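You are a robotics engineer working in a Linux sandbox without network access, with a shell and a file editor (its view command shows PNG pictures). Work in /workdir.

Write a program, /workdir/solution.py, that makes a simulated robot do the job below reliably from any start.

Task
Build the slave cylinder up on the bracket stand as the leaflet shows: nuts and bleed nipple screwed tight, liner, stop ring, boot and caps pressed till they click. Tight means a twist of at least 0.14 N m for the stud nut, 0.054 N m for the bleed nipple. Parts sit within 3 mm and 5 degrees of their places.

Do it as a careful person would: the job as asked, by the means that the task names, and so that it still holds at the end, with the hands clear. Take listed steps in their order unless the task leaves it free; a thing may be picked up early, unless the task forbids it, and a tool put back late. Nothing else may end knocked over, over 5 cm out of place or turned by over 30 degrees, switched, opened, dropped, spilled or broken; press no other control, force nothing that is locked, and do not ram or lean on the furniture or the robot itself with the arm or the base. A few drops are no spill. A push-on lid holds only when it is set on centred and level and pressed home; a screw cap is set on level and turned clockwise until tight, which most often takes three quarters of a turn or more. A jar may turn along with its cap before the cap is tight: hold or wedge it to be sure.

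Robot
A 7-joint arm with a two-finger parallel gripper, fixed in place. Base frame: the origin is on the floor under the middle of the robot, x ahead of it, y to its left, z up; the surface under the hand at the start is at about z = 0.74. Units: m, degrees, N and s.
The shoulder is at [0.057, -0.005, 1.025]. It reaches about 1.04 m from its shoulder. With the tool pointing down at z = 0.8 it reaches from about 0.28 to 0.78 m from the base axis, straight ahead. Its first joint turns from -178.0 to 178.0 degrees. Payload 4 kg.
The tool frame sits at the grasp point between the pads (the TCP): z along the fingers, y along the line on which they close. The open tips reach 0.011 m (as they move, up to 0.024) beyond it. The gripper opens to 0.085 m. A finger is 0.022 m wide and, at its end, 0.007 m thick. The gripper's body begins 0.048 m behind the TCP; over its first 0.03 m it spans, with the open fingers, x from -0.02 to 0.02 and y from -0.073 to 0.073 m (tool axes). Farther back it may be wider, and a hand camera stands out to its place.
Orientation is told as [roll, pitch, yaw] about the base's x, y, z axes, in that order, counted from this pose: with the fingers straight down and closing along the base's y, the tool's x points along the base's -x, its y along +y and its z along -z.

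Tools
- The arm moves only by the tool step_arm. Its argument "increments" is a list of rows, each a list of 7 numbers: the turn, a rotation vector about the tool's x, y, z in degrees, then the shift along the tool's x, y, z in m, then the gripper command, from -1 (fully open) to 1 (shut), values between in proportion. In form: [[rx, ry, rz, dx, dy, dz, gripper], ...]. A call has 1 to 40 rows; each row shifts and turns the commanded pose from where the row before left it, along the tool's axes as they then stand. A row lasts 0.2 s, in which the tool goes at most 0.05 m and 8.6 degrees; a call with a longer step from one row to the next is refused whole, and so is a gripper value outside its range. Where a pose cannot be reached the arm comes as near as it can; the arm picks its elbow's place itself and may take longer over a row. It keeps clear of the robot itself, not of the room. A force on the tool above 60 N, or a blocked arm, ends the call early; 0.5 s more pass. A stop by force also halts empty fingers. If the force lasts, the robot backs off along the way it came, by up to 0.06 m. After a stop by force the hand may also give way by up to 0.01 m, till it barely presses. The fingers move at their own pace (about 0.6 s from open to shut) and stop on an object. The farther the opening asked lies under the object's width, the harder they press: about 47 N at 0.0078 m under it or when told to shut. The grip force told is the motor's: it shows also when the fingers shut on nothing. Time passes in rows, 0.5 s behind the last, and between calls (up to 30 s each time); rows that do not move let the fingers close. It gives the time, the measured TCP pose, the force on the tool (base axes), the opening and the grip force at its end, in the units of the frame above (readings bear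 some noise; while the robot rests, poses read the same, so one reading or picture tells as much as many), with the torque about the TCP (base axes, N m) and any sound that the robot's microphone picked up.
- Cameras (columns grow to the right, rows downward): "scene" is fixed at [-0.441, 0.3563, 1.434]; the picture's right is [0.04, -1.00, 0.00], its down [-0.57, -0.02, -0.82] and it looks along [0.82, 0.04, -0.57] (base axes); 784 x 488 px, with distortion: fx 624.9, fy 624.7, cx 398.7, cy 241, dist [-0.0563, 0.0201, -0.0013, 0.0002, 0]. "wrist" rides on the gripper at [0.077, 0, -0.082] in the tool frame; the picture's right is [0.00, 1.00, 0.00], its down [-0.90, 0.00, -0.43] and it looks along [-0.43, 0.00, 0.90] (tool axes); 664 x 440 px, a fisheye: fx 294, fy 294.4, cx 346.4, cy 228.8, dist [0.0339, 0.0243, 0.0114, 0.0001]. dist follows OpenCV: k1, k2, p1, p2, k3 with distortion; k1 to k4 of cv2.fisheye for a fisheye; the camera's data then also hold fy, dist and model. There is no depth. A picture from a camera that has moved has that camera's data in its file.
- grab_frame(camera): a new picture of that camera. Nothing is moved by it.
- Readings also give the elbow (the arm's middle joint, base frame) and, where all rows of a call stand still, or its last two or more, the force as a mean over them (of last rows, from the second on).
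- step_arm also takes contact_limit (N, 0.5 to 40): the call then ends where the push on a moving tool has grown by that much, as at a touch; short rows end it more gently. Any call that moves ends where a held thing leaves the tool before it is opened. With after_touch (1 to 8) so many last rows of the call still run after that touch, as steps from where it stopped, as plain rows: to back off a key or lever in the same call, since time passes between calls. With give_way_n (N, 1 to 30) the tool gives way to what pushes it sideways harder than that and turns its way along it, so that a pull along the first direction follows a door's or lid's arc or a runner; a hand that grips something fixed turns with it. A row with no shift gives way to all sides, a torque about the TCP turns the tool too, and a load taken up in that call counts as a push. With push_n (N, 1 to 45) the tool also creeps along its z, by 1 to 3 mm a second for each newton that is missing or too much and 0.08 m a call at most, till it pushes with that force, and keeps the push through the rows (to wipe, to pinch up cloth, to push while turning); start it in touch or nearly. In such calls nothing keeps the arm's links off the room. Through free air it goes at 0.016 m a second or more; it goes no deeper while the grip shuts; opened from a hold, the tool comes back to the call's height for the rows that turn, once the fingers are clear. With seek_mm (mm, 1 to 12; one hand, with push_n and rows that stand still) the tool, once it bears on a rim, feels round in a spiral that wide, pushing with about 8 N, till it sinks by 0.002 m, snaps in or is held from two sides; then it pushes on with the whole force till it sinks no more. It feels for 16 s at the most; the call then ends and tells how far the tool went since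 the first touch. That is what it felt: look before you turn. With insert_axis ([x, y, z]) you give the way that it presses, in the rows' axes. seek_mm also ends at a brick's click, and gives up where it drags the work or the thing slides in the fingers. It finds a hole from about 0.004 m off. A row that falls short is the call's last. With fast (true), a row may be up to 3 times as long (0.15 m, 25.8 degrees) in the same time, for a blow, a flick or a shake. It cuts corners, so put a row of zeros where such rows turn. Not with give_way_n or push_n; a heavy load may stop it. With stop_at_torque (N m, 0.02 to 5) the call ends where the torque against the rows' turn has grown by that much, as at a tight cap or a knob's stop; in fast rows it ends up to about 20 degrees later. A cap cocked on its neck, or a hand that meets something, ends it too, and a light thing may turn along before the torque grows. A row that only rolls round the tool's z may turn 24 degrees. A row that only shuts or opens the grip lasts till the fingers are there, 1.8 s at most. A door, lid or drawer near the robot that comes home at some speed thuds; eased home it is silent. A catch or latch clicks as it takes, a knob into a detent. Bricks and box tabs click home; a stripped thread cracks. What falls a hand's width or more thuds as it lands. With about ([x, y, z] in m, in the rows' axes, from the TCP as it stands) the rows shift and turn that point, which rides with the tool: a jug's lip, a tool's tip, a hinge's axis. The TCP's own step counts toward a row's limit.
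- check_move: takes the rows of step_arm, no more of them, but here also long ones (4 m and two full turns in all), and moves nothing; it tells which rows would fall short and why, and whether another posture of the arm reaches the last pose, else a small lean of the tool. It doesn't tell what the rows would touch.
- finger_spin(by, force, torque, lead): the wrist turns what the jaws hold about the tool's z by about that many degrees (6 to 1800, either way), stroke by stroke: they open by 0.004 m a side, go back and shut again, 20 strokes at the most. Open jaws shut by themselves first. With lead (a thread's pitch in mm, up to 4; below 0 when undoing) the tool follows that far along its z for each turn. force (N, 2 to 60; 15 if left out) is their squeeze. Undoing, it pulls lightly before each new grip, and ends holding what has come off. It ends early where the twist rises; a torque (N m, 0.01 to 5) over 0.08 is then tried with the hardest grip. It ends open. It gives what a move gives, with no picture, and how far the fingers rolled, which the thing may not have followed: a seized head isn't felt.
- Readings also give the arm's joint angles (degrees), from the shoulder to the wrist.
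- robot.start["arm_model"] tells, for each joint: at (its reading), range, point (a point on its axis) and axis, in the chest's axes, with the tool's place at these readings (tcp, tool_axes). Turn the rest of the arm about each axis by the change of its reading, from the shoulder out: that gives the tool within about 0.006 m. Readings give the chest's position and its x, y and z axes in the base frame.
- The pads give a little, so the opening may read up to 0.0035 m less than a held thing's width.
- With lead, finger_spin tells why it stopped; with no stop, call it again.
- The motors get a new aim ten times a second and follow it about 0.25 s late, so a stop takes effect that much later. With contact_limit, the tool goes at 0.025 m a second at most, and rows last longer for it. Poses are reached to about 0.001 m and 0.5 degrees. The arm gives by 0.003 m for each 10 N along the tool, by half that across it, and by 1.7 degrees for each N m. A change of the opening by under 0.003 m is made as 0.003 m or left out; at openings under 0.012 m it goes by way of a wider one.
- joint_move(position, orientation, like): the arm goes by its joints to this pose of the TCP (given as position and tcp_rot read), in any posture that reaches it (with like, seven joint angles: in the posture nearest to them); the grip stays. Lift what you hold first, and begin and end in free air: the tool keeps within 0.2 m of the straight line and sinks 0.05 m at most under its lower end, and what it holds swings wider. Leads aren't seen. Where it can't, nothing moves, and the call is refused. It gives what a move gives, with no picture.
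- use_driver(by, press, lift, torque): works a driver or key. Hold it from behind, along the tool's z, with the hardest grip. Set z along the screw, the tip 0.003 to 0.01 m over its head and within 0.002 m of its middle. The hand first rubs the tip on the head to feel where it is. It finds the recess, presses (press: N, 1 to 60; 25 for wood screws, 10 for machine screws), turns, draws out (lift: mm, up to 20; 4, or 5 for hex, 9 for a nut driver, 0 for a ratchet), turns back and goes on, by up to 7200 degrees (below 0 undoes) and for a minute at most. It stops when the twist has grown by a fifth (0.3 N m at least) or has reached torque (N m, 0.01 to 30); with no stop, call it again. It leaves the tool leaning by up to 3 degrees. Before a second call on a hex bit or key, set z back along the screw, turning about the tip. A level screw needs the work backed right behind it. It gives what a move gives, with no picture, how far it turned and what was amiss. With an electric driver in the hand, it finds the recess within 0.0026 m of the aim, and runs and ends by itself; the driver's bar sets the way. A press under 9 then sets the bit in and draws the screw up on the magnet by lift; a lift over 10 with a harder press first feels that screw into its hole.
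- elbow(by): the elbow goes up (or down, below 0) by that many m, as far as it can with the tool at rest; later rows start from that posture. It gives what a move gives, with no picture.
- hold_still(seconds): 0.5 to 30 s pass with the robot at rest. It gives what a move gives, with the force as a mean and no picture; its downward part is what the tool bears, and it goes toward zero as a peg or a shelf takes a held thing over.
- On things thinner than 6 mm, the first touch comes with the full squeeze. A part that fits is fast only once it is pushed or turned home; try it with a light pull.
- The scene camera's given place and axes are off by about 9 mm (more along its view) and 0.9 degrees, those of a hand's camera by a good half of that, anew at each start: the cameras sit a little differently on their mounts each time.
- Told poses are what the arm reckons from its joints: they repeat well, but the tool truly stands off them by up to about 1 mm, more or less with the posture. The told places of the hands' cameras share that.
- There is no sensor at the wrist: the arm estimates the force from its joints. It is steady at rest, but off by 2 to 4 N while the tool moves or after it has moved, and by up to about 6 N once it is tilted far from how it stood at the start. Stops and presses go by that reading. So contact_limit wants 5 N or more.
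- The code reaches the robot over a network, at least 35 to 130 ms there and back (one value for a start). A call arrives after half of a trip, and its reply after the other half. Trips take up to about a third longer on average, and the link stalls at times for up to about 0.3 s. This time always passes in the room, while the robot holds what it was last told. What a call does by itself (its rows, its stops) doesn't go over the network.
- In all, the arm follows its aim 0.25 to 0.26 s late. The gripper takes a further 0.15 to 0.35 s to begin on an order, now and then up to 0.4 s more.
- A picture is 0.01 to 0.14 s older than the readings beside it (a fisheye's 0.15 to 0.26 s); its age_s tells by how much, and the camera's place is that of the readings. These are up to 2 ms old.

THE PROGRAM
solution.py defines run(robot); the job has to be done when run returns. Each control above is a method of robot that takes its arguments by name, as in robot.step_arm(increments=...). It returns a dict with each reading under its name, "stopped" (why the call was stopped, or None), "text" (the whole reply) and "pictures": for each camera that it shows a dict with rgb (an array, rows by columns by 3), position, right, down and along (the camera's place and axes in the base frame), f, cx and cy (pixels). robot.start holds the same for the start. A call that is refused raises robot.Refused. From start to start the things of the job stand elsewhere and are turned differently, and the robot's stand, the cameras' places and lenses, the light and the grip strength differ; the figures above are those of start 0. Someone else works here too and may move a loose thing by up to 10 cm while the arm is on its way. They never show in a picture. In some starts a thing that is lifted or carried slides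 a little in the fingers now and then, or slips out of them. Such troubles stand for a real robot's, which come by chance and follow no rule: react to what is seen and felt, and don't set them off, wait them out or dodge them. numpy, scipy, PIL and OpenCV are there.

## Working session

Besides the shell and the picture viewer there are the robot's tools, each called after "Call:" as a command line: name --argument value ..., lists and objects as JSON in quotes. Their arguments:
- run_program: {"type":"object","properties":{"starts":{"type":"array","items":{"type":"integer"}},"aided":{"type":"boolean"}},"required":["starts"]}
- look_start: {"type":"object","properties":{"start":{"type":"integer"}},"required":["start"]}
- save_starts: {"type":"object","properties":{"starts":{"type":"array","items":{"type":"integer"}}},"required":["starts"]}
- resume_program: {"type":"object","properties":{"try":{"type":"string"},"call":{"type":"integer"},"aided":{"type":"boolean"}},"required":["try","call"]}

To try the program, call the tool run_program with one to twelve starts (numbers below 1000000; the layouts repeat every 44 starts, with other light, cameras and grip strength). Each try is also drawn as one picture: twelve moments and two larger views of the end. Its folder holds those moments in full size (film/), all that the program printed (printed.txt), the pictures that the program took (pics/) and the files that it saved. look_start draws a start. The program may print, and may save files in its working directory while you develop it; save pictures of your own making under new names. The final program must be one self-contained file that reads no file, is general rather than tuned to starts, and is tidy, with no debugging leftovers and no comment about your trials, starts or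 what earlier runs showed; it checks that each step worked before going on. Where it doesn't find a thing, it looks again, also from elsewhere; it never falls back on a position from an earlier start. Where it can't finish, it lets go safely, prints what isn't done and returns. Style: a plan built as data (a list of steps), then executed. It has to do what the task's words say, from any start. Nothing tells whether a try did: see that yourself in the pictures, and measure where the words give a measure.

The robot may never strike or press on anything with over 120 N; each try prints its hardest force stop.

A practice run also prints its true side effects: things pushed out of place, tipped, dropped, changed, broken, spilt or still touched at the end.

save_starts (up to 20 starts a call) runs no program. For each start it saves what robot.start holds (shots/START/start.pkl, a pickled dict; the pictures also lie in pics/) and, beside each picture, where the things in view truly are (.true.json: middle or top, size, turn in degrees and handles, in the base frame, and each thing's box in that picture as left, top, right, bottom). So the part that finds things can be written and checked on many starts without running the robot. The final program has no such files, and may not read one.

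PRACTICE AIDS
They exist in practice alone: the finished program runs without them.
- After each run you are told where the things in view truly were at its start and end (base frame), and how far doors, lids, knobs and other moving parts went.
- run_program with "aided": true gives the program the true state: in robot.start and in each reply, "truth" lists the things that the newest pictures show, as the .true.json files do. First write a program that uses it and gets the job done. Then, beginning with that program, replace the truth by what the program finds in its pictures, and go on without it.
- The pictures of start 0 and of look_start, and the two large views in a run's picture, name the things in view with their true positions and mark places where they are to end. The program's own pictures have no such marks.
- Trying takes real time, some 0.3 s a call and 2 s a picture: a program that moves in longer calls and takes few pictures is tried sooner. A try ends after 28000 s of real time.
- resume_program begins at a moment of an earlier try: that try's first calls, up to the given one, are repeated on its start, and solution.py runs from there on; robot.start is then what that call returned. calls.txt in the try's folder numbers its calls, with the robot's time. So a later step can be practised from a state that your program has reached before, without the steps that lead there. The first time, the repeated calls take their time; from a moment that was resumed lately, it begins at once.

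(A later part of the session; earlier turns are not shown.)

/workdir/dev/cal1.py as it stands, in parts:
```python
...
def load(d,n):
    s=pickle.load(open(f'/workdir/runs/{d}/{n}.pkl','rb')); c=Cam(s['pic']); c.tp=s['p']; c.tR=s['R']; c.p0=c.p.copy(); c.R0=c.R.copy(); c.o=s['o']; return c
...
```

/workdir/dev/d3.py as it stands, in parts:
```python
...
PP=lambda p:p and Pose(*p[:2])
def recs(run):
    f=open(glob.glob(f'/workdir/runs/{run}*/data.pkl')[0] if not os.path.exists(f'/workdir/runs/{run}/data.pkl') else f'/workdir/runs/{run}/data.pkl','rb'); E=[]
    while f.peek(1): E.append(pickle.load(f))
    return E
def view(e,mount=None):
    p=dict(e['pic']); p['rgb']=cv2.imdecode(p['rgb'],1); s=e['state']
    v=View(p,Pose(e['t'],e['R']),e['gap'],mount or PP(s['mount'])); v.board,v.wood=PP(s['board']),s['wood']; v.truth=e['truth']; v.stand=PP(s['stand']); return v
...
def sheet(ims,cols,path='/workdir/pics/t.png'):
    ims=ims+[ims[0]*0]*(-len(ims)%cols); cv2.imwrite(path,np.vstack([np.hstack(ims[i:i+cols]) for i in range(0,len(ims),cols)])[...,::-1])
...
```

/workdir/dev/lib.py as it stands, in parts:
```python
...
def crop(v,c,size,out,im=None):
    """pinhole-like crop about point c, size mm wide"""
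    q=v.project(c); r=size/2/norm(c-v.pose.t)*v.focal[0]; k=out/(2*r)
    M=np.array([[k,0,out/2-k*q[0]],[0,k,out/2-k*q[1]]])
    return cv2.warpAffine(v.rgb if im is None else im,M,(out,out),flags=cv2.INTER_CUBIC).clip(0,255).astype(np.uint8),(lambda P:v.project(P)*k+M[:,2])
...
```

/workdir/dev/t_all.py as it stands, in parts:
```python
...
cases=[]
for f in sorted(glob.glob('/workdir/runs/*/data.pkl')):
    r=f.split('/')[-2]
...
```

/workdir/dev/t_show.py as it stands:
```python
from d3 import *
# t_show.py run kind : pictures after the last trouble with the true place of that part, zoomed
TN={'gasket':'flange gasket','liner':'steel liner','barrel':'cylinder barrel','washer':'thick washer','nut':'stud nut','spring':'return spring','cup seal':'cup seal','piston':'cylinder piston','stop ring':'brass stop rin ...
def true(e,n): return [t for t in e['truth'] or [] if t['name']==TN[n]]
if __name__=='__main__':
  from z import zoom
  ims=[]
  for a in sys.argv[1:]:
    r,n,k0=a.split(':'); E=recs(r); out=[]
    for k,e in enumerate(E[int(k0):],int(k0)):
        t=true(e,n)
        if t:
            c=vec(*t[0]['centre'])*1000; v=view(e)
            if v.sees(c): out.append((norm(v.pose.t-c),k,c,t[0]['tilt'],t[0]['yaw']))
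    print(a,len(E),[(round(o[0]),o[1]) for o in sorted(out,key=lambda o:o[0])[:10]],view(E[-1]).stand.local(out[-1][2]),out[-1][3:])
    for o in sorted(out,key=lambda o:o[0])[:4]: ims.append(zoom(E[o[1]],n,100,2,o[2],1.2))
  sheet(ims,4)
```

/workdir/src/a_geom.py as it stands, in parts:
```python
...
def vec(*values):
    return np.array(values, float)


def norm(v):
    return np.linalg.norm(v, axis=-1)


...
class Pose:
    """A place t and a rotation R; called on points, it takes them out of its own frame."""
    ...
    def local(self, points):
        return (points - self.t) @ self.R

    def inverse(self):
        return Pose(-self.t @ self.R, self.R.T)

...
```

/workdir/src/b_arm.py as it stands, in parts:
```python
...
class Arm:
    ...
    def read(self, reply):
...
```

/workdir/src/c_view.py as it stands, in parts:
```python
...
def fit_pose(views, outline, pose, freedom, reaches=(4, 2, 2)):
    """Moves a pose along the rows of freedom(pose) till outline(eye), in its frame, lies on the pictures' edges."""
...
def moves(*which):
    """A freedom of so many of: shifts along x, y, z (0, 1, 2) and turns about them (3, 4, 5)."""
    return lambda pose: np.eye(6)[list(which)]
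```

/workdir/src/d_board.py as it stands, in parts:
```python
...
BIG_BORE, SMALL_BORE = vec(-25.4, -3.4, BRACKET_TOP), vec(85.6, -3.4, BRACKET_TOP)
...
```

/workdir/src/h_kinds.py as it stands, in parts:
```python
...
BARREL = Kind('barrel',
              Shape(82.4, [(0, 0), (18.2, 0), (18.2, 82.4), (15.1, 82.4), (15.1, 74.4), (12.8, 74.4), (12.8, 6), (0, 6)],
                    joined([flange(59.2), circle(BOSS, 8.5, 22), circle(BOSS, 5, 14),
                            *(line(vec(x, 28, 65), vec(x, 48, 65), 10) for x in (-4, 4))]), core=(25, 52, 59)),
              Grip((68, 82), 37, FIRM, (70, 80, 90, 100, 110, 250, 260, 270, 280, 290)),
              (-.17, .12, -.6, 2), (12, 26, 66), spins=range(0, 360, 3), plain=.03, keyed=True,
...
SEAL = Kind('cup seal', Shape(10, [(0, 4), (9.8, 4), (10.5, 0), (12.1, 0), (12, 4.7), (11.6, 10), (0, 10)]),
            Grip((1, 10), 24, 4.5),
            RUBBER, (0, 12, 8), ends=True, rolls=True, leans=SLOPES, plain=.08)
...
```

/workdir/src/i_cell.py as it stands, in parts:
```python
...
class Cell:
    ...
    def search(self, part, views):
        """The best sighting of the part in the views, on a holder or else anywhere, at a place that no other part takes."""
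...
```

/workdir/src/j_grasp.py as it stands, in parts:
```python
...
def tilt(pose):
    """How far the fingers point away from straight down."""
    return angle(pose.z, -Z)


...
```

Call:
resume_program --try "065_start116" --call 199 --aided true

```text
start 116: the program ran to its end; ended at 595 s after 57 calls; force stops 0; side effects: none; picture: runs/069_start116/film.png
truly, at the start (base frame, m): flange gasket middle [0.235, 0.663, 0.761], turned -45.0 degrees; cylinder barrel middle [0.241, 0.5, 0.793], turned -45.0 degrees; thick washer middle [0.156, 0.601, 0.761], turned -45.0 degrees; thick washer middle [0.191, 0.566, 0.761], turned -45.0 degrees; return spring middle [0.585, 0.314, 0.769], turned 51.0 degrees; cup seal middle [0.588, 0.019, 0.757], turned 133.0 degrees; cylinder piston middle [0.707, 0.257, 0.765], turned 11.0 degrees; clutch rod middle [0.707, 0.205, 0.789], turned -45.0 degrees; steel liner middle [0.315, 0.576, 0.76], turned -45.0 degrees; stud nut middle [0.117, 0.562, 0.763], turned -45.0 degrees; stud nut middle [0.152, 0.527, 0.763], turned -45.0 degrees; brass stop ring middle [0.608, 0.173, 0.756], turned -79.0 degrees; bleed nipple middle [0.569, 0.139, 0.758], turned -89.0 degrees; red dust cap middle [0.513, 0.088, 0.758], turned -77.0 degrees; rubber boot middle [0.68, 0.136, 0.77], turned 2.0 degrees; blue rod tip middle [0.577, 0.253, 0.76], turned 105.0 degrees
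truly, at the end (base frame, m): flange gasket middle [0.485, 0.359, 0.821], turned -45.0 degrees; cylinder barrel middle [0.486, 0.362, 0.81], turned -45.0 degrees; thick washer middle [0.512, 0.331, 0.83], turned 31.0 degrees; thick washer middle [0.456, 0.388, 0.83], turned -98.0 degrees; return spring middle [0.585, 0.314, 0.769], turned 51.0 degrees; cup seal middle [0.587, 0.019, 0.757], turned 133.0 degrees; cylinder piston middle [0.707, 0.257, 0.765], turned 11.0 degrees; clutch rod middle [0.707, 0.205, 0.789], turned -45.0 degrees; steel liner middle [0.404, 0.44, 0.812], turned -115.0 degrees; stud nut middle [0.512, 0.331, 0.834], turned -117.0 degrees; stud nut middle [0.456, 0.388, 0.842], turned 74.0 degrees; brass stop ring middle [0.608, 0.172, 0.756], turned -79.0 degrees; bleed nipple middle [0.569, 0.139, 0.758], turned -89.0 degrees; red dust cap middle [0.513, 0.088, 0.758], turned -77.0 degrees; rubber boot middle [0.68, 0.136, 0.77], turned 2.0 degrees; blue rod tip middle [0.577, 0.253, 0.76], turned 105.0 degrees
```

Call:
resume_program --try "065_start115" --call 161 --aided true

```text
start 115: the program ran to its end; ended at 464 s after 109 calls; force stops 0; side effects: none; picture: runs/070_start115/film.png
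truly, at the start (base frame, m): flange gasket middle [0.164, 0.734, 0.761], turned -45.0 degrees; cylinder barrel middle [0.17, 0.57, 0.793], turned -45.0 degrees; thick washer middle [0.085, 0.672, 0.761], turned -45.0 degrees; thick washer middle [0.12, 0.636, 0.761], turned -45.0 degrees; return spring middle [0.436, 0.175, 0.769], turned -123.0 degrees; cup seal middle [0.559, 0.095, 0.757], turned 83.0 degrees; cylinder piston middle [0.6, 0.148, 0.765], turned 7.0 degrees; clutch rod middle [0.636, 0.276, 0.789], turned -45.0 degrees; steel liner middle [0.244, 0.647, 0.76], turned -45.0 degrees; stud nut middle [0.046, 0.633, 0.763], turned -45.0 degrees; stud nut middle [0.081, 0.598, 0.763], turned -45.0 degrees; brass stop ring middle [0.513, 0.314, 0.756], turned 121.0 degrees; bleed nipple middle [0.677, 0.292, 0.758], turned 164.0 degrees; red dust cap middle [0.516, 0.246, 0.758], turned 48.0 degrees; rubber boot middle [0.46, 0.106, 0.77], turned 118.0 degrees; blue rod tip middle [0.566, 0.35, 0.76], turned 71.0 degrees
truly, at the end (base frame, m): cylinder barrel middle [0.416, 0.434, 0.81], turned -46.0 degrees; thick washer middle [0.386, 0.459, 0.83], turned -113.0 degrees; return spring middle [0.436, 0.175, 0.769], turned -123.0 degrees; cup seal middle [0.559, 0.095, 0.757], turned 83.0 degrees; cylinder piston middle [0.6, 0.149, 0.765], turned 7.0 degrees; clutch rod middle [0.636, 0.276, 0.789], turned -45.0 degrees; steel liner middle [0.334, 0.511, 0.812], turned -114.0 degrees; stud nut middle [0.278, 0.554, 0.765], turned 15.0 degrees; stud nut middle [0.081, 0.598, 0.763], turned -45.0 degrees; brass stop ring middle [0.513, 0.314, 0.756], turned 121.0 degrees; bleed nipple middle [0.677, 0.292, 0.758], turned 164.0 degrees; red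 dust cap middle [0.516, 0.246, 0.758], turned 48.0 degrees; rubber boot middle [0.46, 0.106, 0.77], turned 118.0 degrees; blue rod tip middle [0.566, 0.35, 0.76], turned 71.0 degrees; bracket stand middle [0.373, 0.472, 0.797], turned -45.0 degrees; slave cylinder job board middle [0.329, 0.428, 0.758], turned -45.0 degrees
the nut is no longer where it was
```

Call:
resume_program --try "065_start113" --call 319 --aided true

```text
start 113: the program ran to its end; ended at 898 s after 32 calls; force stops 0; side effects: slave piston is still touched; picture: runs/071_start113/film.png
truly, at the start (base frame, m): flange gasket middle [0.27, 0.628, 0.761], turned -45.0 degrees; cylinder barrel middle [0.276, 0.464, 0.793], turned -45.0 degrees; thick washer middle [0.191, 0.566, 0.761], turned -45.0 degrees; thick washer middle [0.226, 0.53, 0.761], turned -45.0 degrees; return spring middle [0.546, 0.078, 0.769], turned 6.0 degrees; cup seal middle [0.622, 0.175, 0.757], turned 138.0 degrees; cylinder piston middle [0.77, 0.258, 0.752], turned 131.0 degrees; clutch rod middle [0.742, 0.17, 0.789], turned -45.0 degrees; steel liner middle [0.35, 0.541, 0.76], turned -45.0 degrees; stud nut middle [0.152, 0.527, 0.763], turned -45.0 degrees; stud nut middle [0.187, 0.491, 0.763], turned -45.0 degrees; brass stop ring middle [0.708, 0.032, 0.756], turned 46.0 degrees; bleed nipple middle [0.644, 0.127, 0.758], turned 108.0 degrees; red dust cap middle [0.687, 0.276, 0.758], turned -136.0 degrees; rubber boot middle [0.626, 0.017, 0.77], turned 98.0 degrees; blue rod tip middle [0.757, 0.146, 0.76], turned 40.0 degrees
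truly, at the end (base frame, m): flange gasket middle [0.52, 0.324, 0.821], turned -45.0 degrees; cylinder barrel middle [0.522, 0.327, 0.81], turned -46.0 degrees; thick washer middle [0.547, 0.296, 0.83], turned -63.0 degrees; thick washer middle [0.492, 0.353, 0.83], turned -104.0 degrees; return spring middle [0.518, 0.326, 0.792], turned -37.0 degrees; cup seal middle [0.518, 0.326, 0.818], turned -136.0 degrees; cylinder piston middle [0.462, 0.271, 0.887], turned -26.0 degrees; clutch rod middle [0.743, 0.17, 0.789], turned -45.0 degrees; steel liner middle [0.44, 0.405, 0.812], turned -114.0 degrees; stud nut middle [0.548, 0.296, 0.834], turned -118.0 degrees; stud nut middle [0.491, 0.353, 0.834], turned 62.0 degrees; brass stop ring middle [0.708, 0.032, 0.756], turned 46.0 degrees; bleed nipple middle [0.644, 0.127, 0.758], turned 108.0 degrees; red dust cap middle [0.687, 0.277, 0.758], turned -136.0 degrees; rubber boot middle [0.627, 0.017, 0.77], turned 98.0 degrees; blue rod tip middle [0.757, 0.146, 0.76], turned 40.0 degrees
```

```bash
cd /workdir && cut -c1-170 runs/071_start113/log.txt; echo; cut -c1-200 runs/070_start115/log.txt | tail -60; echo; cut -c1-170 runs/069_start116/log.txt | head -14; cat > dev/t_p3.py <<'E'
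from d3 import *
ims=[]
for a in sys.argv[1:]:
    r,k=a.split(':'); v=view(recs(r)[int(k)]); im,_=crop(v,v.stand(SMALL_BORE*(1,1,0)+Z*85),55,400); ims+=[im,(np.clip(im/70.,0,1)**.7*255).astype(np.uint8)]
sheet(ims,4)
E
cd dev; python t_p3.py 071_start113:-2 071_start113:-1
```

```text
 291    853 take_bearings piston True stand [-0.4  0.4  0. ] match 0.44 seat [-0.  -0.1  0. ]  cpu 0 pic 0
 291    853 height_over_seat piston dz 10 q 0.41 true [-0.7  0.2 11.6] 2 cpu 0 pic 0
 291    853    truth first cylinder barrel [87.  -0.3 58.2] 0 -46.0
 291    853    truth first return spring [84.9 -3.9 40.2] 0 -37.0
 291    853    truth first cup seal [84.9 -3.9 66.2] 84 -156.0
 291    853    truth first cylinder piston [84.9 -3.9 91.2] 2 -26.0
 294    860    truth down cylinder barrel [87.  -0.3 58.2] 0 -46.0
 294    860    truth down return spring [84.9 -3.9 40.2] 0 -37.0
 294    860    truth down cup seal [84.9 -3.9 66.2] 84 -156.0
 294    860    truth down cylinder piston [84.9 -3.9 91.2] 2 -26.0
 294    860 barrel [85.6 -3.5 58.4]
 297    866 push tip [ 85.9  -3.6 105.5] tilt 0 gap 0.0 sq 44 F [-3.1  1.2 -0.3]   [-0.3 -0.6 -1.3]
 298    867 push tip [ 85.9  -3.5 105.1] tilt 0 gap 0.0 sq 44 F [-3.7  1.2  1.1]   [-0.9 -0.6  0.1]
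 299    868 push tip [ 86.   -3.2 105.1] tilt 0 gap 0.0 sq 45 F [-4.1  0.8  2.9]   [-1.3 -1.   1.9]
 300    869 push tip [ 86.   -3.1 104.2] tilt 0 gap 0.0 sq 44 F [-3.8  0.4  4.2]   [-1.  -1.4  3.2]
 301    870 push tip [ 85.6  -3.3 103.3] tilt 0 gap 0.0 sq 44 F [-3.5  0.4  5.2]   [-0.7 -1.4  4.2]
 302    871 push tip [ 85.9  -3.2 102.4] tilt 0 gap 0.0 sq 44 F [-4.3 -0.2  6.9]   [-1.5 -2.   5.9]
 303    872 push tip [ 85.7  -3.  101.8] tilt 0 gap 0.0 sq 44 F [-4.8 -0.3  7.7]   [-2.  -2.1  6.7]
 304    874 push tip [ 85.7  -3.  100.8] tilt 0 gap 0.0 sq 44 F [-5.2 -0.5  9.2]   [-2.4 -2.3  8.2]
 305    875 push tip [ 85.6  -2.9 100.3] tilt 0 gap 0.0 sq 44 F [-5.6 -0.8 10.9]   [-2.8 -2.6  9.9]
 306    876 push tip [ 85.5  -3.1 100. ] tilt 0 gap 0.0 sq 44 F [-5.3 -1.2 12.5]   [-2.5 -3.  11.5]
 307    877 push tip [85.4 -3.  99.6] tilt 0 gap 0.0 sq 45 F [-6.4 -1.7 14.4]   [-3.6 -3.5 13.4]
 308    878 push tip [85.4 -2.8 99.4] tilt 0 gap 0.0 sq 44 F [-6.9 -1.2 15.9]   [-4.1 -3.  14.9]
 311    881 take_bearings piston True stand [-0.3 -0.1  0. ] match 0.41 seat [-0.1 -0.1  0. ]  cpu 0 pic 2
 311    881 height_over_seat piston dz 9 q 0.43 true [-0.7  0.3 11.6] 2 cpu 0 pic 2
 311    881    truth pushed cylinder barrel [86.9 -0.3 58.2] 0 -46.0
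 311    881    truth pushed return spring [84.8 -3.8 40.2] 0 -37.0
 311    881    truth pushed cup seal [84.8 -3.8 65.2] 88 -137.0
 311    881    truth pushed cylinder piston [84.8 -3.8 91.2] 2 -26.0
 314    891 lower  short 0.0 tip [ 85.3  -3.3 101. ] tilt 0 gap 40.5 sq 0 F [-1.6  0.6 -1.8]   cpu 0 pic 2
 315    893 grip tip [ 86.1  -3.3 100.5] tilt 0 gap 24.8 sq 55 F [-0.5 -0.9  1.5]  
 316    896 lifted tip [ 84.6  -3.3 145.9] tilt 0 gap 24.8 sq 54 F [-2.3 -0.8 -1.5]  
 317    896    truth lifted cylinder barrel [86.9 -0.3 58.2] 0 -46.0
 317    896    truth lifted return spring [84.8 -3.8 40.2] 0 -37.0
 317    896    truth lifted cup seal [84.8 -3.8 66.2] 89 -136.0
 317    896    truth lifted cylinder piston [ 83.4  -3.8 136.2] 2 -26.0
 319    898    truth bore cylinder barrel [86.9 -0.3 58.2] 0 -46.0
 319    898    truth bore return spring [84.8 -3.8 40.2] 0 -37.0
 319    898    truth bore cup seal [84.8 -3.8 66.2] 89 -136.0
 319    898    truth bore cylinder piston [ 84.1 -82.3 135.2] 2 -26.0

 228    317    ! refused joint_move it found no way there; nothing moved
 228    317    ! refused joint_move it found no way there; nothing moved
 229    319    ! refused joint_move it found no way there; nothing moved
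 230    320    ! refused joint_move it found no way there; nothing moved
 230    320    ! refused joint_move it found no way there; nothing moved
 231    322    ! refused joint_move it found no way there; nothing moved
 232    323    ! refused joint_move it found no way there; nothing moved
 232    323    ! refused joint_move it found no way there; nothing moved
 232    323    ! refused joint_move it found no way there; nothing moved
 233    324    ! refused joint_move it found no way there; nothing moved
 233    324    ! refused joint_move it found no way there; nothing moved
 233    324    ! refused joint_move it found no way there; nothing moved
 235    338    ! refused joint_move it found no way there; nothing moved
 236    347    ! refused joint_move it found no way there; nothing moved
 237    351    ! refused joint_move it found no way there; nothing moved
 237    351    ! refused joint_move it found no way there; nothing moved
 237    351    ! refused joint_move it found no way there; nothing moved
 237    351    ! refused joint_move it found no way there; nothing moved
 238    352    ! refused joint_move it found no way there; nothing moved
 238    352    ! refused joint_move it found no way there; nothing moved
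 238    352    ! refused joint_move it found no way there; nothing moved
 239    354    ! refused joint_move it found no way there; nothing moved
 239    354    ! refused joint_move it found no way there; nothing moved
 239    354    ! refused joint_move it found no way there; nothing moved
 240    355    ! refused joint_move it found no way there; nothing moved
 240    355    ! refused joint_move it found no way there; nothing moved
 240    355    ! refused joint_move it found no way there; nothing moved
 248    378    ! refused joint_move it found no way there; nothing moved
 248    378    ! refused joint_move it found no way there; nothing moved
 249    382    ! refused joint_move it found no way there; nothing moved
 250    383    ! refused joint_move it found no way there; nothing moved
 250    383    ! refused joint_move it found no way there; nothing moved
 251    387    ! refused joint_move it found no way there; nothing moved
 252    388    ! refused joint_move it found no way there; nothing moved
 252    388    ! refused joint_move it found no way there; nothing moved
 252    388    ! refused joint_move it found no way there; nothing moved
 253    389    ! refused joint_move it found no way there; nothing moved
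 253    389    ! refused joint_move it found no way there; nothing moved
 254    392    ! refused joint_move it found no way there; nothing moved
 256    402    ! refused joint_move it found no way there; nothing moved
 257    411    ! refused joint_move it found no way there; nothing moved
 258    415    ! refused joint_move it found no way there; nothing moved
 258    415    ! refused joint_move it found no way there; nothing moved
 258    415    ! refused joint_move it found no way there; nothing moved
 258    415    ! refused joint_move it found no way there; nothing moved
 259    417    ! refused joint_move it found no way there; nothing moved
 259    417    ! refused joint_move it found no way there; nothing moved
 259    417    ! refused joint_move it found no way there; nothing moved
 260    418    ! refused joint_move it found no way there; nothing moved
 260    418    ! refused joint_move it found no way there; nothing moved
 260    418    ! refused joint_move it found no way there; nothing moved
 261    419    ! refused joint_move it found no way there; nothing moved
 261    419    ! refused joint_move it found no way there; nothing moved
 261    419    ! refused joint_move it found no way there; nothing moved
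 260    419 inspect nut False lying [-228.2 -187.8    6.5] tilt 90 q 0.00 lead 0 err [22.1 74.4  4.4] 0 cpu 2 pic 1
 260    419 false one False
 269    439 find nut None standing [-94.4 -10.7  13.7] tilt 0 q 0.45 lead 61 err [-0.7 -0.1 -0.8] 0 cpu 8 pic 4
 272    450 inspect nut True standing [-95.  -10.5  14. ] tilt 0 q 0.83 lead 28 err [-0.5 -0.7 -1.1] 0 cpu 0 pic 5
 272    450 grasp_for nut skew0 cost 2.5 tilt 0->0 open 25 drop 6.0 cpu 2 pic 5
 276    464 TROUBLE take nut the nut is no longer where it was | tip [-101.6  -14.2   34.9] tilt 0 gap 24.8 sq 0 F [-0.4 -1.3  0.3]   pic 6 ['[-94.8 -11.3  12.9] 0 15.0', '[-265.2 -119.6   10.9] 0 -45

 190    499    ! refused joint_move it found no way there; nothing moved
 190    499    ! refused joint_move it found no way there; nothing moved
 192    502    ! refused joint_move it found no way there; nothing moved
 192    502    ! refused joint_move it found no way there; nothing moved
 199    517 inspect nut False lying [-247.8 -190.3    6.5] tilt 90 q 0.11 lead 6 err [77.9 52.5 -2.8] 0 cpu 2 pic 3
 199    517 false one False
 209    542 find nut None standing [-230.9  -98.5    3.5] tilt 0 q 0.59 lead 72 err [0.4 0.5 0.2] 0 cpu 1 pic 6
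 212    550 inspect nut True standing [-230.4  -98.7    3.2] tilt 0 q 1.00 lead 41 err [0.2 0.9 0.5] 0 cpu 0 pic 7
 212    550 grasp_for nut skew0 cost 1.4 tilt 0->0 open 25 drop 6.0 cpu 1 pic 7
 219    560 lower  short 0.0 tip [-231.3  -98.6    4.7] tilt 0 gap 24.5 sq 0 F [-2.5  0.3  2.2]   cpu 0 pic 8
 221    562 take nut tip [-229.1  -98.8   24.4] tilt 0 gap 12.7 sq 35 F [ 1.8  0.7 -0.9]   cpu 0 pic 8
 225    572 take_bearings nut True stand [-0.2  0.6  0. ] match 0.65 seat [-0. -0.  0.] INHAND [-1.  -0.3  0.9] tilt 1/0 cpu 0 pic 9
 228    578 lower  short 3.6 tip [47.4 -3.7 89.5] tilt 0 gap 12.7 sq 34 F [ 1.1 -0.7  2.4] ow 4: the force on the tool   cpu 0 pic 9
 229    578    ! step_arm stopped in row 5: it sank and bears again, or is held from two sides; the commanded pose is now the measured one None
```

View /workdir/pics/t.png

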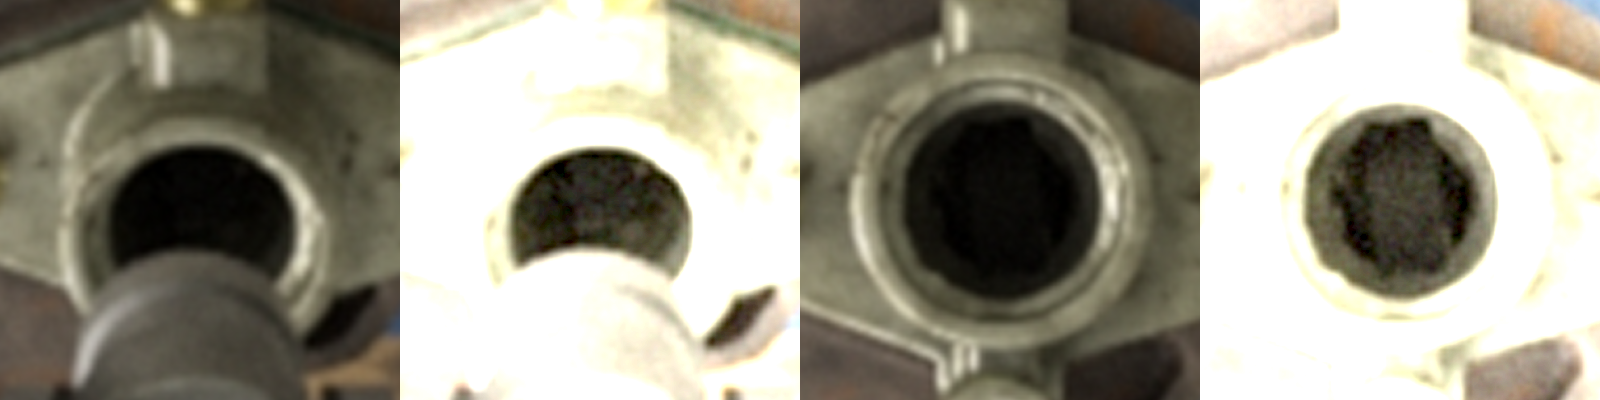

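```bash
cd /workdir/dev && cat > t_seal.py <<'E'
from t_show import *
import re
for f in sorted(glob.glob('/workdir/runs/*/data.pkl')):
    r=f.split('/')[-2]
    if int(r[:3])<30 or int(r[:3])>66: continue
    try: E=recs(r); L=open(f[:-8]+'log.txt').read().split('\n')
    except Exception: continue
    ks=[k for k,e in enumerate(E) if e['name']=='set_in cup seal']
    if not ks: continue
    st=PP(E[ks[-1]]['state']['stand']); res=[]
    for e in E[ks[-1]+1:]:
        for t in true(e,'cup seal'): res.append((round(st.local(vec(*t['centre'])*1000)[2]),t['tilt']))
    i=max(k for k,l in enumerate(L) if 'take_bearings cup seal' in l)
    inh=re.search(r'INHAND (\[.*?\] tilt \S+)',L[i]); nxt=[l for l in L[i:i+6] if 'work_in' in l]
    tip=nxt and re.search(r'short (\S+) of \S+ tip (\[.*?\]) tilt (\d+)',nxt[0])
    push=[re.search(r'short \S+ F \[.*?\]',l).group(0) for l in L[i:i+14] if ' push ' in l][:1]
    print(r[:3],r[9:],res[:1],inh and re.sub(' +',' ',inh.group(1)),tip and re.sub(' +',' ',' '.join(tip.groups())),flush=True)
E
timeout 550 python t_seal.py > /tmp/seal.txt 2>&1; wc -l /tmp/seal.txt; cut -c1-120 /tmp/seal.txt | head -100; sed -n 246,268p ../runs/065_start113/calls.txt | awk '{printf "%s %s %s; ",$1,$2,substr($4,1,4)}'
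```

```text
52 /tmp/seal.txt
042 8 [(62, 0)] [ 1.2 -0.4 0.2] tilt 0/0 None
044 12 [(62, 0)] [1.1 0.2 0.2] tilt 0/0 None
044 17 [(64, 0)] [-0.4 -0.1 -0.3] tilt 0/0 None
044 2 [(61, 0)] [ 0.9 -0.3 0.3] tilt 0/0 None
044 22 [(66, 87)] [ 1.2 -0.4 -2.1] tilt 0/0 None
044 26 [(61, 0)] [ 0.6 0.1 -0. ] tilt 0/0 None
044 8 [(62, 0)] [ 0.9 -0.5 -0.6] tilt 0/0 None
044 9 [(62, 0)] [ 0.9 -0.2 -0.5] tilt 0/0 None
045 11 [(62, 0)] [ 0.1 0.2 -0.7] tilt 1/0 None
045 13 [(62, 0)] [ 0.3 -0.6 -1.2] tilt 0/0 None
045 14 [(61, 0)] [-0.2 0.2 -0.6] tilt 0/0 None
045 15 [(63, 0)] [-0.2 -0.4 -0.6] tilt 0/0 None
045 38 [(62, 0)] [ 0.5 -0.3 -0.5] tilt 0/0 None
045 5 [(62, 0)] [ 0.2 -0.6 0.1] tilt 0/0 None
045 8 [(62, 0)] [ 0.9 -0.2 -0.7] tilt 0/0 None
050 16 [(62, 0)] [ 0.8 0.2 -0.5] tilt 0/0 -0.2 [ 85.6 -3.6 100.2] 0
050 18 [(62, 0)] [ 1.1 -0. 0.2] tilt 0/0 0.1 [ 85.7 -3.2 100.4] 0
050 19 [(62, 0)] [ 0.7 0. -0.4] tilt 0/0 -0.1 [ 85.6 -3.8 100.3] 0
050 21 [(62, 0)] [ 0.4 0.2 -0.4] tilt 0/0 -0.3 [ 85.8 -3.4 100. ] 0
050 23 [(62, 0)] [-0.7 0.2 -0.3] tilt 0/0 -0.0 [ 85.8 -3.1 100.4] 0
050 25 [(62, 0)] [ 0.5 -0.4 0.3] tilt 0/0 -0.5 [85.5 -3.5 99.8] 0
050 29 [(62, 0)] [-0. 0.2 0.6] tilt 0/0 0.3 [ 83.3 -3.5 102.6] 10
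050 30 [(62, 0)] [1.3 0.3 0.2] tilt 0/0 -0.3 [ 86.5 -3.5 100.1] 0
050 34 [(62, 0)] [0.9 0.5 0.6] tilt 0/0 0.1 [ 86.2 -2.8 100.5] 0
050 35 [(62, 0)] [ 0.8 0.1 -0. ] tilt 0/0 -0.2 [ 86.2 -3.4 100.2] 0
050 41 [(62, 0)] [ 0.5 -0.3 -0.5] tilt 0/0 -0.2 [ 85.3 -3.1 100.2] 0
050 42 [(62, 0)] [ 0.4 0.1 -0.3] tilt 0/0 -0.9 [85.8 -3.6 99.5] 0
052 44 [(62, 0)] [-0.2 -0.2 -0.4] tilt 0/0 0.0 [ 85.7 -3.2 100.4] 0
052 51 [(70, 10)] [ 1.4 0.6 -0.4] tilt 0/0 0.2 [ 85.6 -3.2 100.6] 0
052 56 [(62, 0)] [1.9 0.3 0.1] tilt 0/0 -0.2 [ 85.9 -3.4 100.1] 0
052 61 [(62, 0)] [-0.2 0.2 0.1] tilt 0/0 -0.4 [85.4 -3.6 99.9] 0
052 66 [(63, 0)] [ 1.9 -0.4 -1.3] tilt 0/0 0.2 [ 86. -3.1 100.5] 0
052 70 [(62, 0)] [ 0.6 -0.2 0.3] tilt 0/0 -0.2 [ 85.6 -3.7 100.2] 0
052 75 [(62, 0)] [0.5 0. 0.1] tilt 0/0 -0.4 [ 86.1 -3.3 100. ] 0
052 76 [(62, 0)] [ 0.5 -0.3 -0.7] tilt 0/0 -0.1 [ 85.9 -3.6 100.3] 0
052 77 [(62, 0)] [0.6 0. 0.7] tilt 0/0 -0.3 [ 85.7 -3.5 100.1] 0
052 80 [(62, 0)] [-0.2 -0.2 -0.1] tilt 0/0 -0.4 [ 85.7 -3.6 100. ] 0
052 83 [(62, 0)] [0.1 1. 0.6] tilt 0/0 0.3 [ 82.9 -3.2 102.6] 10
061 10 [(62, 0)] [ 1.9 0.3 -0.1] tilt 0/0 -0.6 [85.9 -3.5 99.7] 0
061 20 [(62, 0)] [ 0.2 -0.1 -0.2] tilt 0/0 0.0 [ 85.5 -3.2 100.4] 0
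061 24 [(62, 0)] [-0.3 0.6 -0. ] tilt 0/0 0.9 [ 83.2 -3.5 103.1] 10
061 27 [(62, 0)] [ 1. -0.4 -0.9] tilt 0/0 0.5 [ 85.8 -3.2 100.9] 0
061 28 [(62, 0)] [ 0.5 -1.1 -0.3] tilt 0/0 0.1 [ 86.1 -3.5 100.4] 0
061 37 [(62, 0)] [ 0.8 -0.2 0.4] tilt 0/0 -0.1 [ 85.6 -3.7 100.2] 0
061 40 [(62, 0)] [ 1.1 -0.6 0.3] tilt 0/0 -0.5 [86. -3.4 99.9] 0
061 43 [(62, 0)] [-0.5 -0.1 -0.1] tilt 0/0 -0.3 [ 85.6 -3.5 100. ] 0
061 47 [(62, 0)] [ 0.3 -0.2 -0.3] tilt 0/0 -0.1 [ 85.9 -3.4 100.2] 0
061 48 [(62, 0)] [ 1. -0.1 -0.6] tilt 0/0 -0.5 [85.8 -3.6 99.9] 0
061 50 [(64, 9)] [ 0.3 0.3 -0.1] tilt 0/0 -0.0 [ 86.2 -3.3 100.3] 0
066 113 [(81, 9)] [ 0.3 -0.1 -0.7] tilt 0/0 0.1 [ 86.2 -3. 100.5] 0
066 115 [(62, 0)] [ 0.5 0.3 -0.2] tilt 0/0 -0.4 [ 85.1 -3.6 100. ] 0
066 116 [(63, 0)] [ 1.3 -0.2 -1.5] tilt 0/0 0.2 [ 85.6 -3.2 100.6] 0
246 681.2 step; 247 681.2 grab; 248 686.4 join; 249 688.4 step; 250 688.4 grab; 251 689.2 step; 252 692.2 step; 253 693.5 step; 254 694.8 step; 255 696.6 step; 256 698.9 join; 257 700.0 step; 258 700.1 grab; 259 701.5 step; 260 706.2 step; 261 707.7 step; 262 708.4 step; 263 710.4 step; 264 715.4 step; 265 716.1 step; 266 716.9 step; 267 721.3 join; 268 723.8 step; 
```

```bash
cd /workdir/dev && cat ../runs/0[56]*/log.txt | grep "grasp_for cup seal" | grep -o "tilt.*drop [0-9.]*" | sed 's/open [0-9]* //' | sort | uniq -c | sort -rn | head; cat > t_seal2.py <<'E'
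from t_show import *
out=[]
for f in sorted(glob.glob('/workdir/runs/*/data.pkl')):
    r=f.split('/')[-2]
    if int(r[:3])<42 or int(r[:3])>66: continue
    try: E=recs(r)
    except Exception: continue
    ks=[k for k,e in enumerate(E) if e['name']=='set_in cup seal']
    if ks:
        k=ks[-1]; later=[vec(*t['centre'])*1000 for e in E[k+1:] for n in('cup seal','spring','piston','stop ring') for t in true(e,n) if norm((vec(*t['centre'])*1000-PP(E[k]['state']['stand'])(SMALL_BORE))[:2])<4]
        out.append((r,E[k],E[k-1],np.mean(later,0) if later else None))
pickle.dump(out,open('/tmp/seal.pkl','wb'))
E
python t_seal2.py; cat > t_seal3.py <<'E'
from t_show import *
rows=[]
for r,e,e0,axis in pickle.load(open('/tmp/seal.pkl','rb')):
    v=view(e); T=true(e,'cup seal'); h=e['state']['hold']
    if not T or not h or axis is None or tilt(v.tool)>3: continue
    pose=v.tool*Pose(h[1],h[2]).inverse(); t=vec(*T[0]['centre'])*1000; R=v.tool.R
    fit=fit_pose([v],SEAL.shape.outline,pose,moves(0,1)); fit3=fit_pose([v],SEAL.shape.outline,pose,moves(0,1,2))
    b=[PP(q) for n,q,s in e['state']['parts'] if n=='barrel'][0]; bf=fit_pose([v],BARREL.shape.outline,b,moves(0,1),(3,2,2)); bm=(b.t+bf.t)/2
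    rows.append(np.r_[(t-pose.t)@R,((fit.t-pose.t)@R)[:2],(fit3.t-pose.t)@R,((axis-b.t)@R)[:2],((axis-bf.t)@R)[:2]])
    if r[:3]+r[9:] in('04422','05251','06150','066113'): print(r,rows[-1])
A=np.array(rows); print(len(A)); np.set_printoptions(precision=2)
def s(n,x): print(n,'mean',x.mean(0),'sd',x.std(0))
s('in hand',A[:,:3]); s('fit shift',A[:,3:5]); s('after fit',A[:,:2]-A[:,3:5]); s('after fit3',A[:,:3]-A[:,5:8]); s('barrel',A[:,8:10]); s('barrel fit',A[:,10:12])
for k in (0,.5,1):
  for w in (0,.5,1): s(f'release seal {k} barrel {w}',A[:,:2]-k*A[:,3:5]-(1-w)*A[:,8:10]-w*A[:,10:12])
E
python t_seal3.py
```

```text
     38 tilt 0->0 drop 38.7
      3 tilt 10->10 drop 39.2
      2 tilt 30->60 drop 4.5
      1 tilt 4->50 drop 2.6
      1 tilt 20->70 drop 0.2
      1 tilt 14->10 drop 0.2
      1 tilt 13->70 drop 1.6
      1 tilt 10->10 drop 0.2
052_start51 [ 1.38  0.63 -0.42 -0.24  0.37 -1.32  0.74  1.57 -0.18  0.    0.47 -0.49]
061_start50 [ 0.3   0.34 -0.12  0.06 -0.45 -0.85 -0.1   1.46 -0.   -0.22  0.09 -0.29]
066_start113 [ 0.32 -0.06 -0.72  0.45  1.06 -1.43  0.36  2.5  -0.4  -0.22 -0.44 -0.2 ]
48
in hand mean [ 0.61 -0.09 -0.27] sd [0.6  0.33 0.47]
fit shift mean [-0.39  0.52] sd [0.44 0.62]
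after fit mean [ 1.   -0.61] sd [0.57 0.74]
after fit3 mean [ 2.16 -0.64 -1.98] sd [0.75 0.65 0.92]
barrel mean [ 0.3  -0.32] sd [0.47 0.5 ]
barrel fit mean [ 0.59 -0.53] sd [0.52 0.47]
release seal 0 barrel 0 mean [0.31 0.23] sd [0.56 0.44]
release seal 0 barrel 0.5 mean [0.16 0.33] sd [0.54 0.4 ]
release seal 0 barrel 1 mean [0.02 0.44] sd [0.56 0.41]
release seal 0.5 barrel 0 mean [ 0.51 -0.03] sd [0.51 0.51]
release seal 0.5 barrel 0.5 mean [0.36 0.08] sd [0.46 0.49]
release seal 0.5 barrel 1 mean [0.21 0.18] sd [0.47 0.51]
release seal 1 barrel 0 mean [ 0.7  -0.29] sd [0.54 0.72]
release seal 1 barrel 0.5 mean [ 0.56 -0.18] sd [0.48 0.72]
release seal 1 barrel 1 mean [ 0.41 -0.08] sd [0.46 0.74]
```

```bash
cd /workdir; ls; ls dev; wc -l src/*; cat src/l_plan.py
```

```text
dev
exp
pics
runs
shots
show_truth.py
solution.py
src
start0
G
L
b.sh
base.py
cal.pkl
cal1.py
cal2.py
cal3.py
cal4.py
clean.py
d2.py
d3.py
ds.py
ds2.py
e1.py
e10.py
e2.py
e20.py
e21.py
e22.py
e3.py
e30.py
e31.py
e4.py
e5.py
e6.py
e7.py
e8.py
e9.py
edge.py
ends.py
f.sh
fake.py
g1.py
g2.py
g3.py
g4.py
g5.py
g6.py
g7.py
geo1.py
geo2.py
geo3.py
hook.py
ih.py
ih2.py
kin.py
lib.py
mask.npy
mk.sh
mont.py
o1.txt
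o2.txt
p3.pkl
p4.pkl
r1.py
rob.py
s_screw.py
shapes.py
soft.py
solution_062.py
solution_065.py
sopt.py
sub.py
t_all.py
t_all2.py
t_all3.py
t_c2.py
t_c3.py
t_cal.py
t_cap.py
t_col.py
t_dry.py
t_e.py
t_ends.py
t_ex.py
t_f.py
t_f2.py
t_f3.py
t_g.py
t_gauge.py
t_gauge2.py
t_gauge3.py
t_h.py
t_h2.py
t_i.py
t_k.py
t_l.py
t_m.py
t_m2.py
t_m3.py
t_n.py
t_n2.py
t_ortho.py
t_p.py
t_p2.py
t_p3.py
t_peak.py
t_plan.py
t_q.py
t_r.py
t_s.py
t_seal.py
t_seal2.py
t_seal3.py
t_show.py
t_stand.py
t_v.py
t_x.py
t_y.py
tab.py
v1.py
x.py
x3.npy
z.py
   102 src/a_geom.py
   143 src/b_arm.py
   186 src/c_view.py
   101 src/d_board.py
    90 src/e_shape.py
   138 src/f_room.py
   171 src/g_find.py
   122 src/h_kinds.py
   292 src/i_cell.py
   161 src/j_grasp.py
   439 src/k_work.py
    76 src/l_plan.py
  2021 total
# ---------------------------------------------------------------- the plan

@dataclass
class Step:
    """Fitting a part.

    place: where its foot ends, in the stand's frame. drop: how far above that it may be let go, at least and at most.
    finish: what fastens and checks it. guide: the fitted part that it goes in or on.
    spins: the turns about its axis that will do. thrust: the push with which it is pressed on while it is still held.
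    slant: how far the fingers may lean as they set it in.
    """
    kind: Kind
    place: tuple
    drop: tuple
    finish: tuple
    guide: Kind = None
    spins: tuple = range(0, 360, 15)
    thrust: float = 0.
    slant: float = 95.

    @property
    def seat(self):
        return Pose(vec(*self.place) + Z * self.kind.shape.height / 2)


def bore(height, x=0., y=0.):
    return SMALL_BORE[0] + x, SMALL_BORE[1] + y, height


def clicked(gap):
    return functools.partial(Fitter.press, gap=gap)


def levelled(gap):
    return functools.partial(Fitter.level, gap=gap)


def screwed(**how):
    return functools.partial(Fitter.screw, **how)


SEEN, SUNK = Fitter.check, Fitter.sink
NUT_TIGHT = screwed(stroke=60, tips=2.4, travel=6.6, pitch=1.25, torque=.2)
NIPPLE_TIGHT = screwed(stroke=44, tips=12, travel=3.2, pitch=1, torque=.11)

PLAN = [
    Step(GASKET, bore(BRACKET_TOP), (.5, 9), [SEEN], spins=(0,)),
    Step(LINER, (*BIG_BORE[:2], 52.2), (1, 8), [levelled(65), clicked(65), SEEN]),
    Step(BARREL, bore(17.2), (-.5, 14), [SEEN], spins=(0,)),
    *(Step(WASHER, bore(76.4, x), (.3, 8), [SEEN]) for x in STUDS),
    *(Step(NUT, bore(78.9, x), (6, 8), [NUT_TIGHT], spins=(30, 210)) for x in STUDS),
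    Step(SPRING, bore(23.2), (35, 72), [SUNK], BARREL),
    Step(SEAL, bore(57), (25, 39.5), [SUNK], BARREL, slant=25),
    Step(PISTON, bore(66.6), (1, 20), [SUNK, SEEN], BARREL),
    Step(RING, bore(95), (.5, 4), [clicked(0), SEEN], BARREL),
    Step(NIPPLE, bore(78.6, y=BOSS[1]), (3, 4.6), [NIPPLE_TIGHT], BARREL),
    Step(CAP, bore(98, y=BOSS[1]), (2, 8), [clicked(0), SEEN], BARREL),
    Step(ROD, bore(79), (1, 19), [SEEN], BARREL),
    Step(BOOT, bore(91.8), (2, 18), [clicked(10.5), SEEN], ROD),
    Step(TIP, bore(142.4), (0, 2), [clicked(0), SEEN], BARREL, thrust=40, slant=55),
]


def run(robot):
    fitter = Fitter(robot, PLAN)
    try:
        fitter.survey()
        for part in fitter.parts:
            fitter.fit(part)
    except (Trouble, robot.Refused) as trouble:
        print(f'Stopped: {trouble}.')
    if fitter.leaflet:
        with contextlib.suppress(Trouble, robot.Refused):
            fitter.free_hand()
    left = [part.kind.name for part in fitter.parts if not part.fitted]
    print('Not fitted: ' + ', '.join(left) if left else 'The slave cylinder is built.')
```

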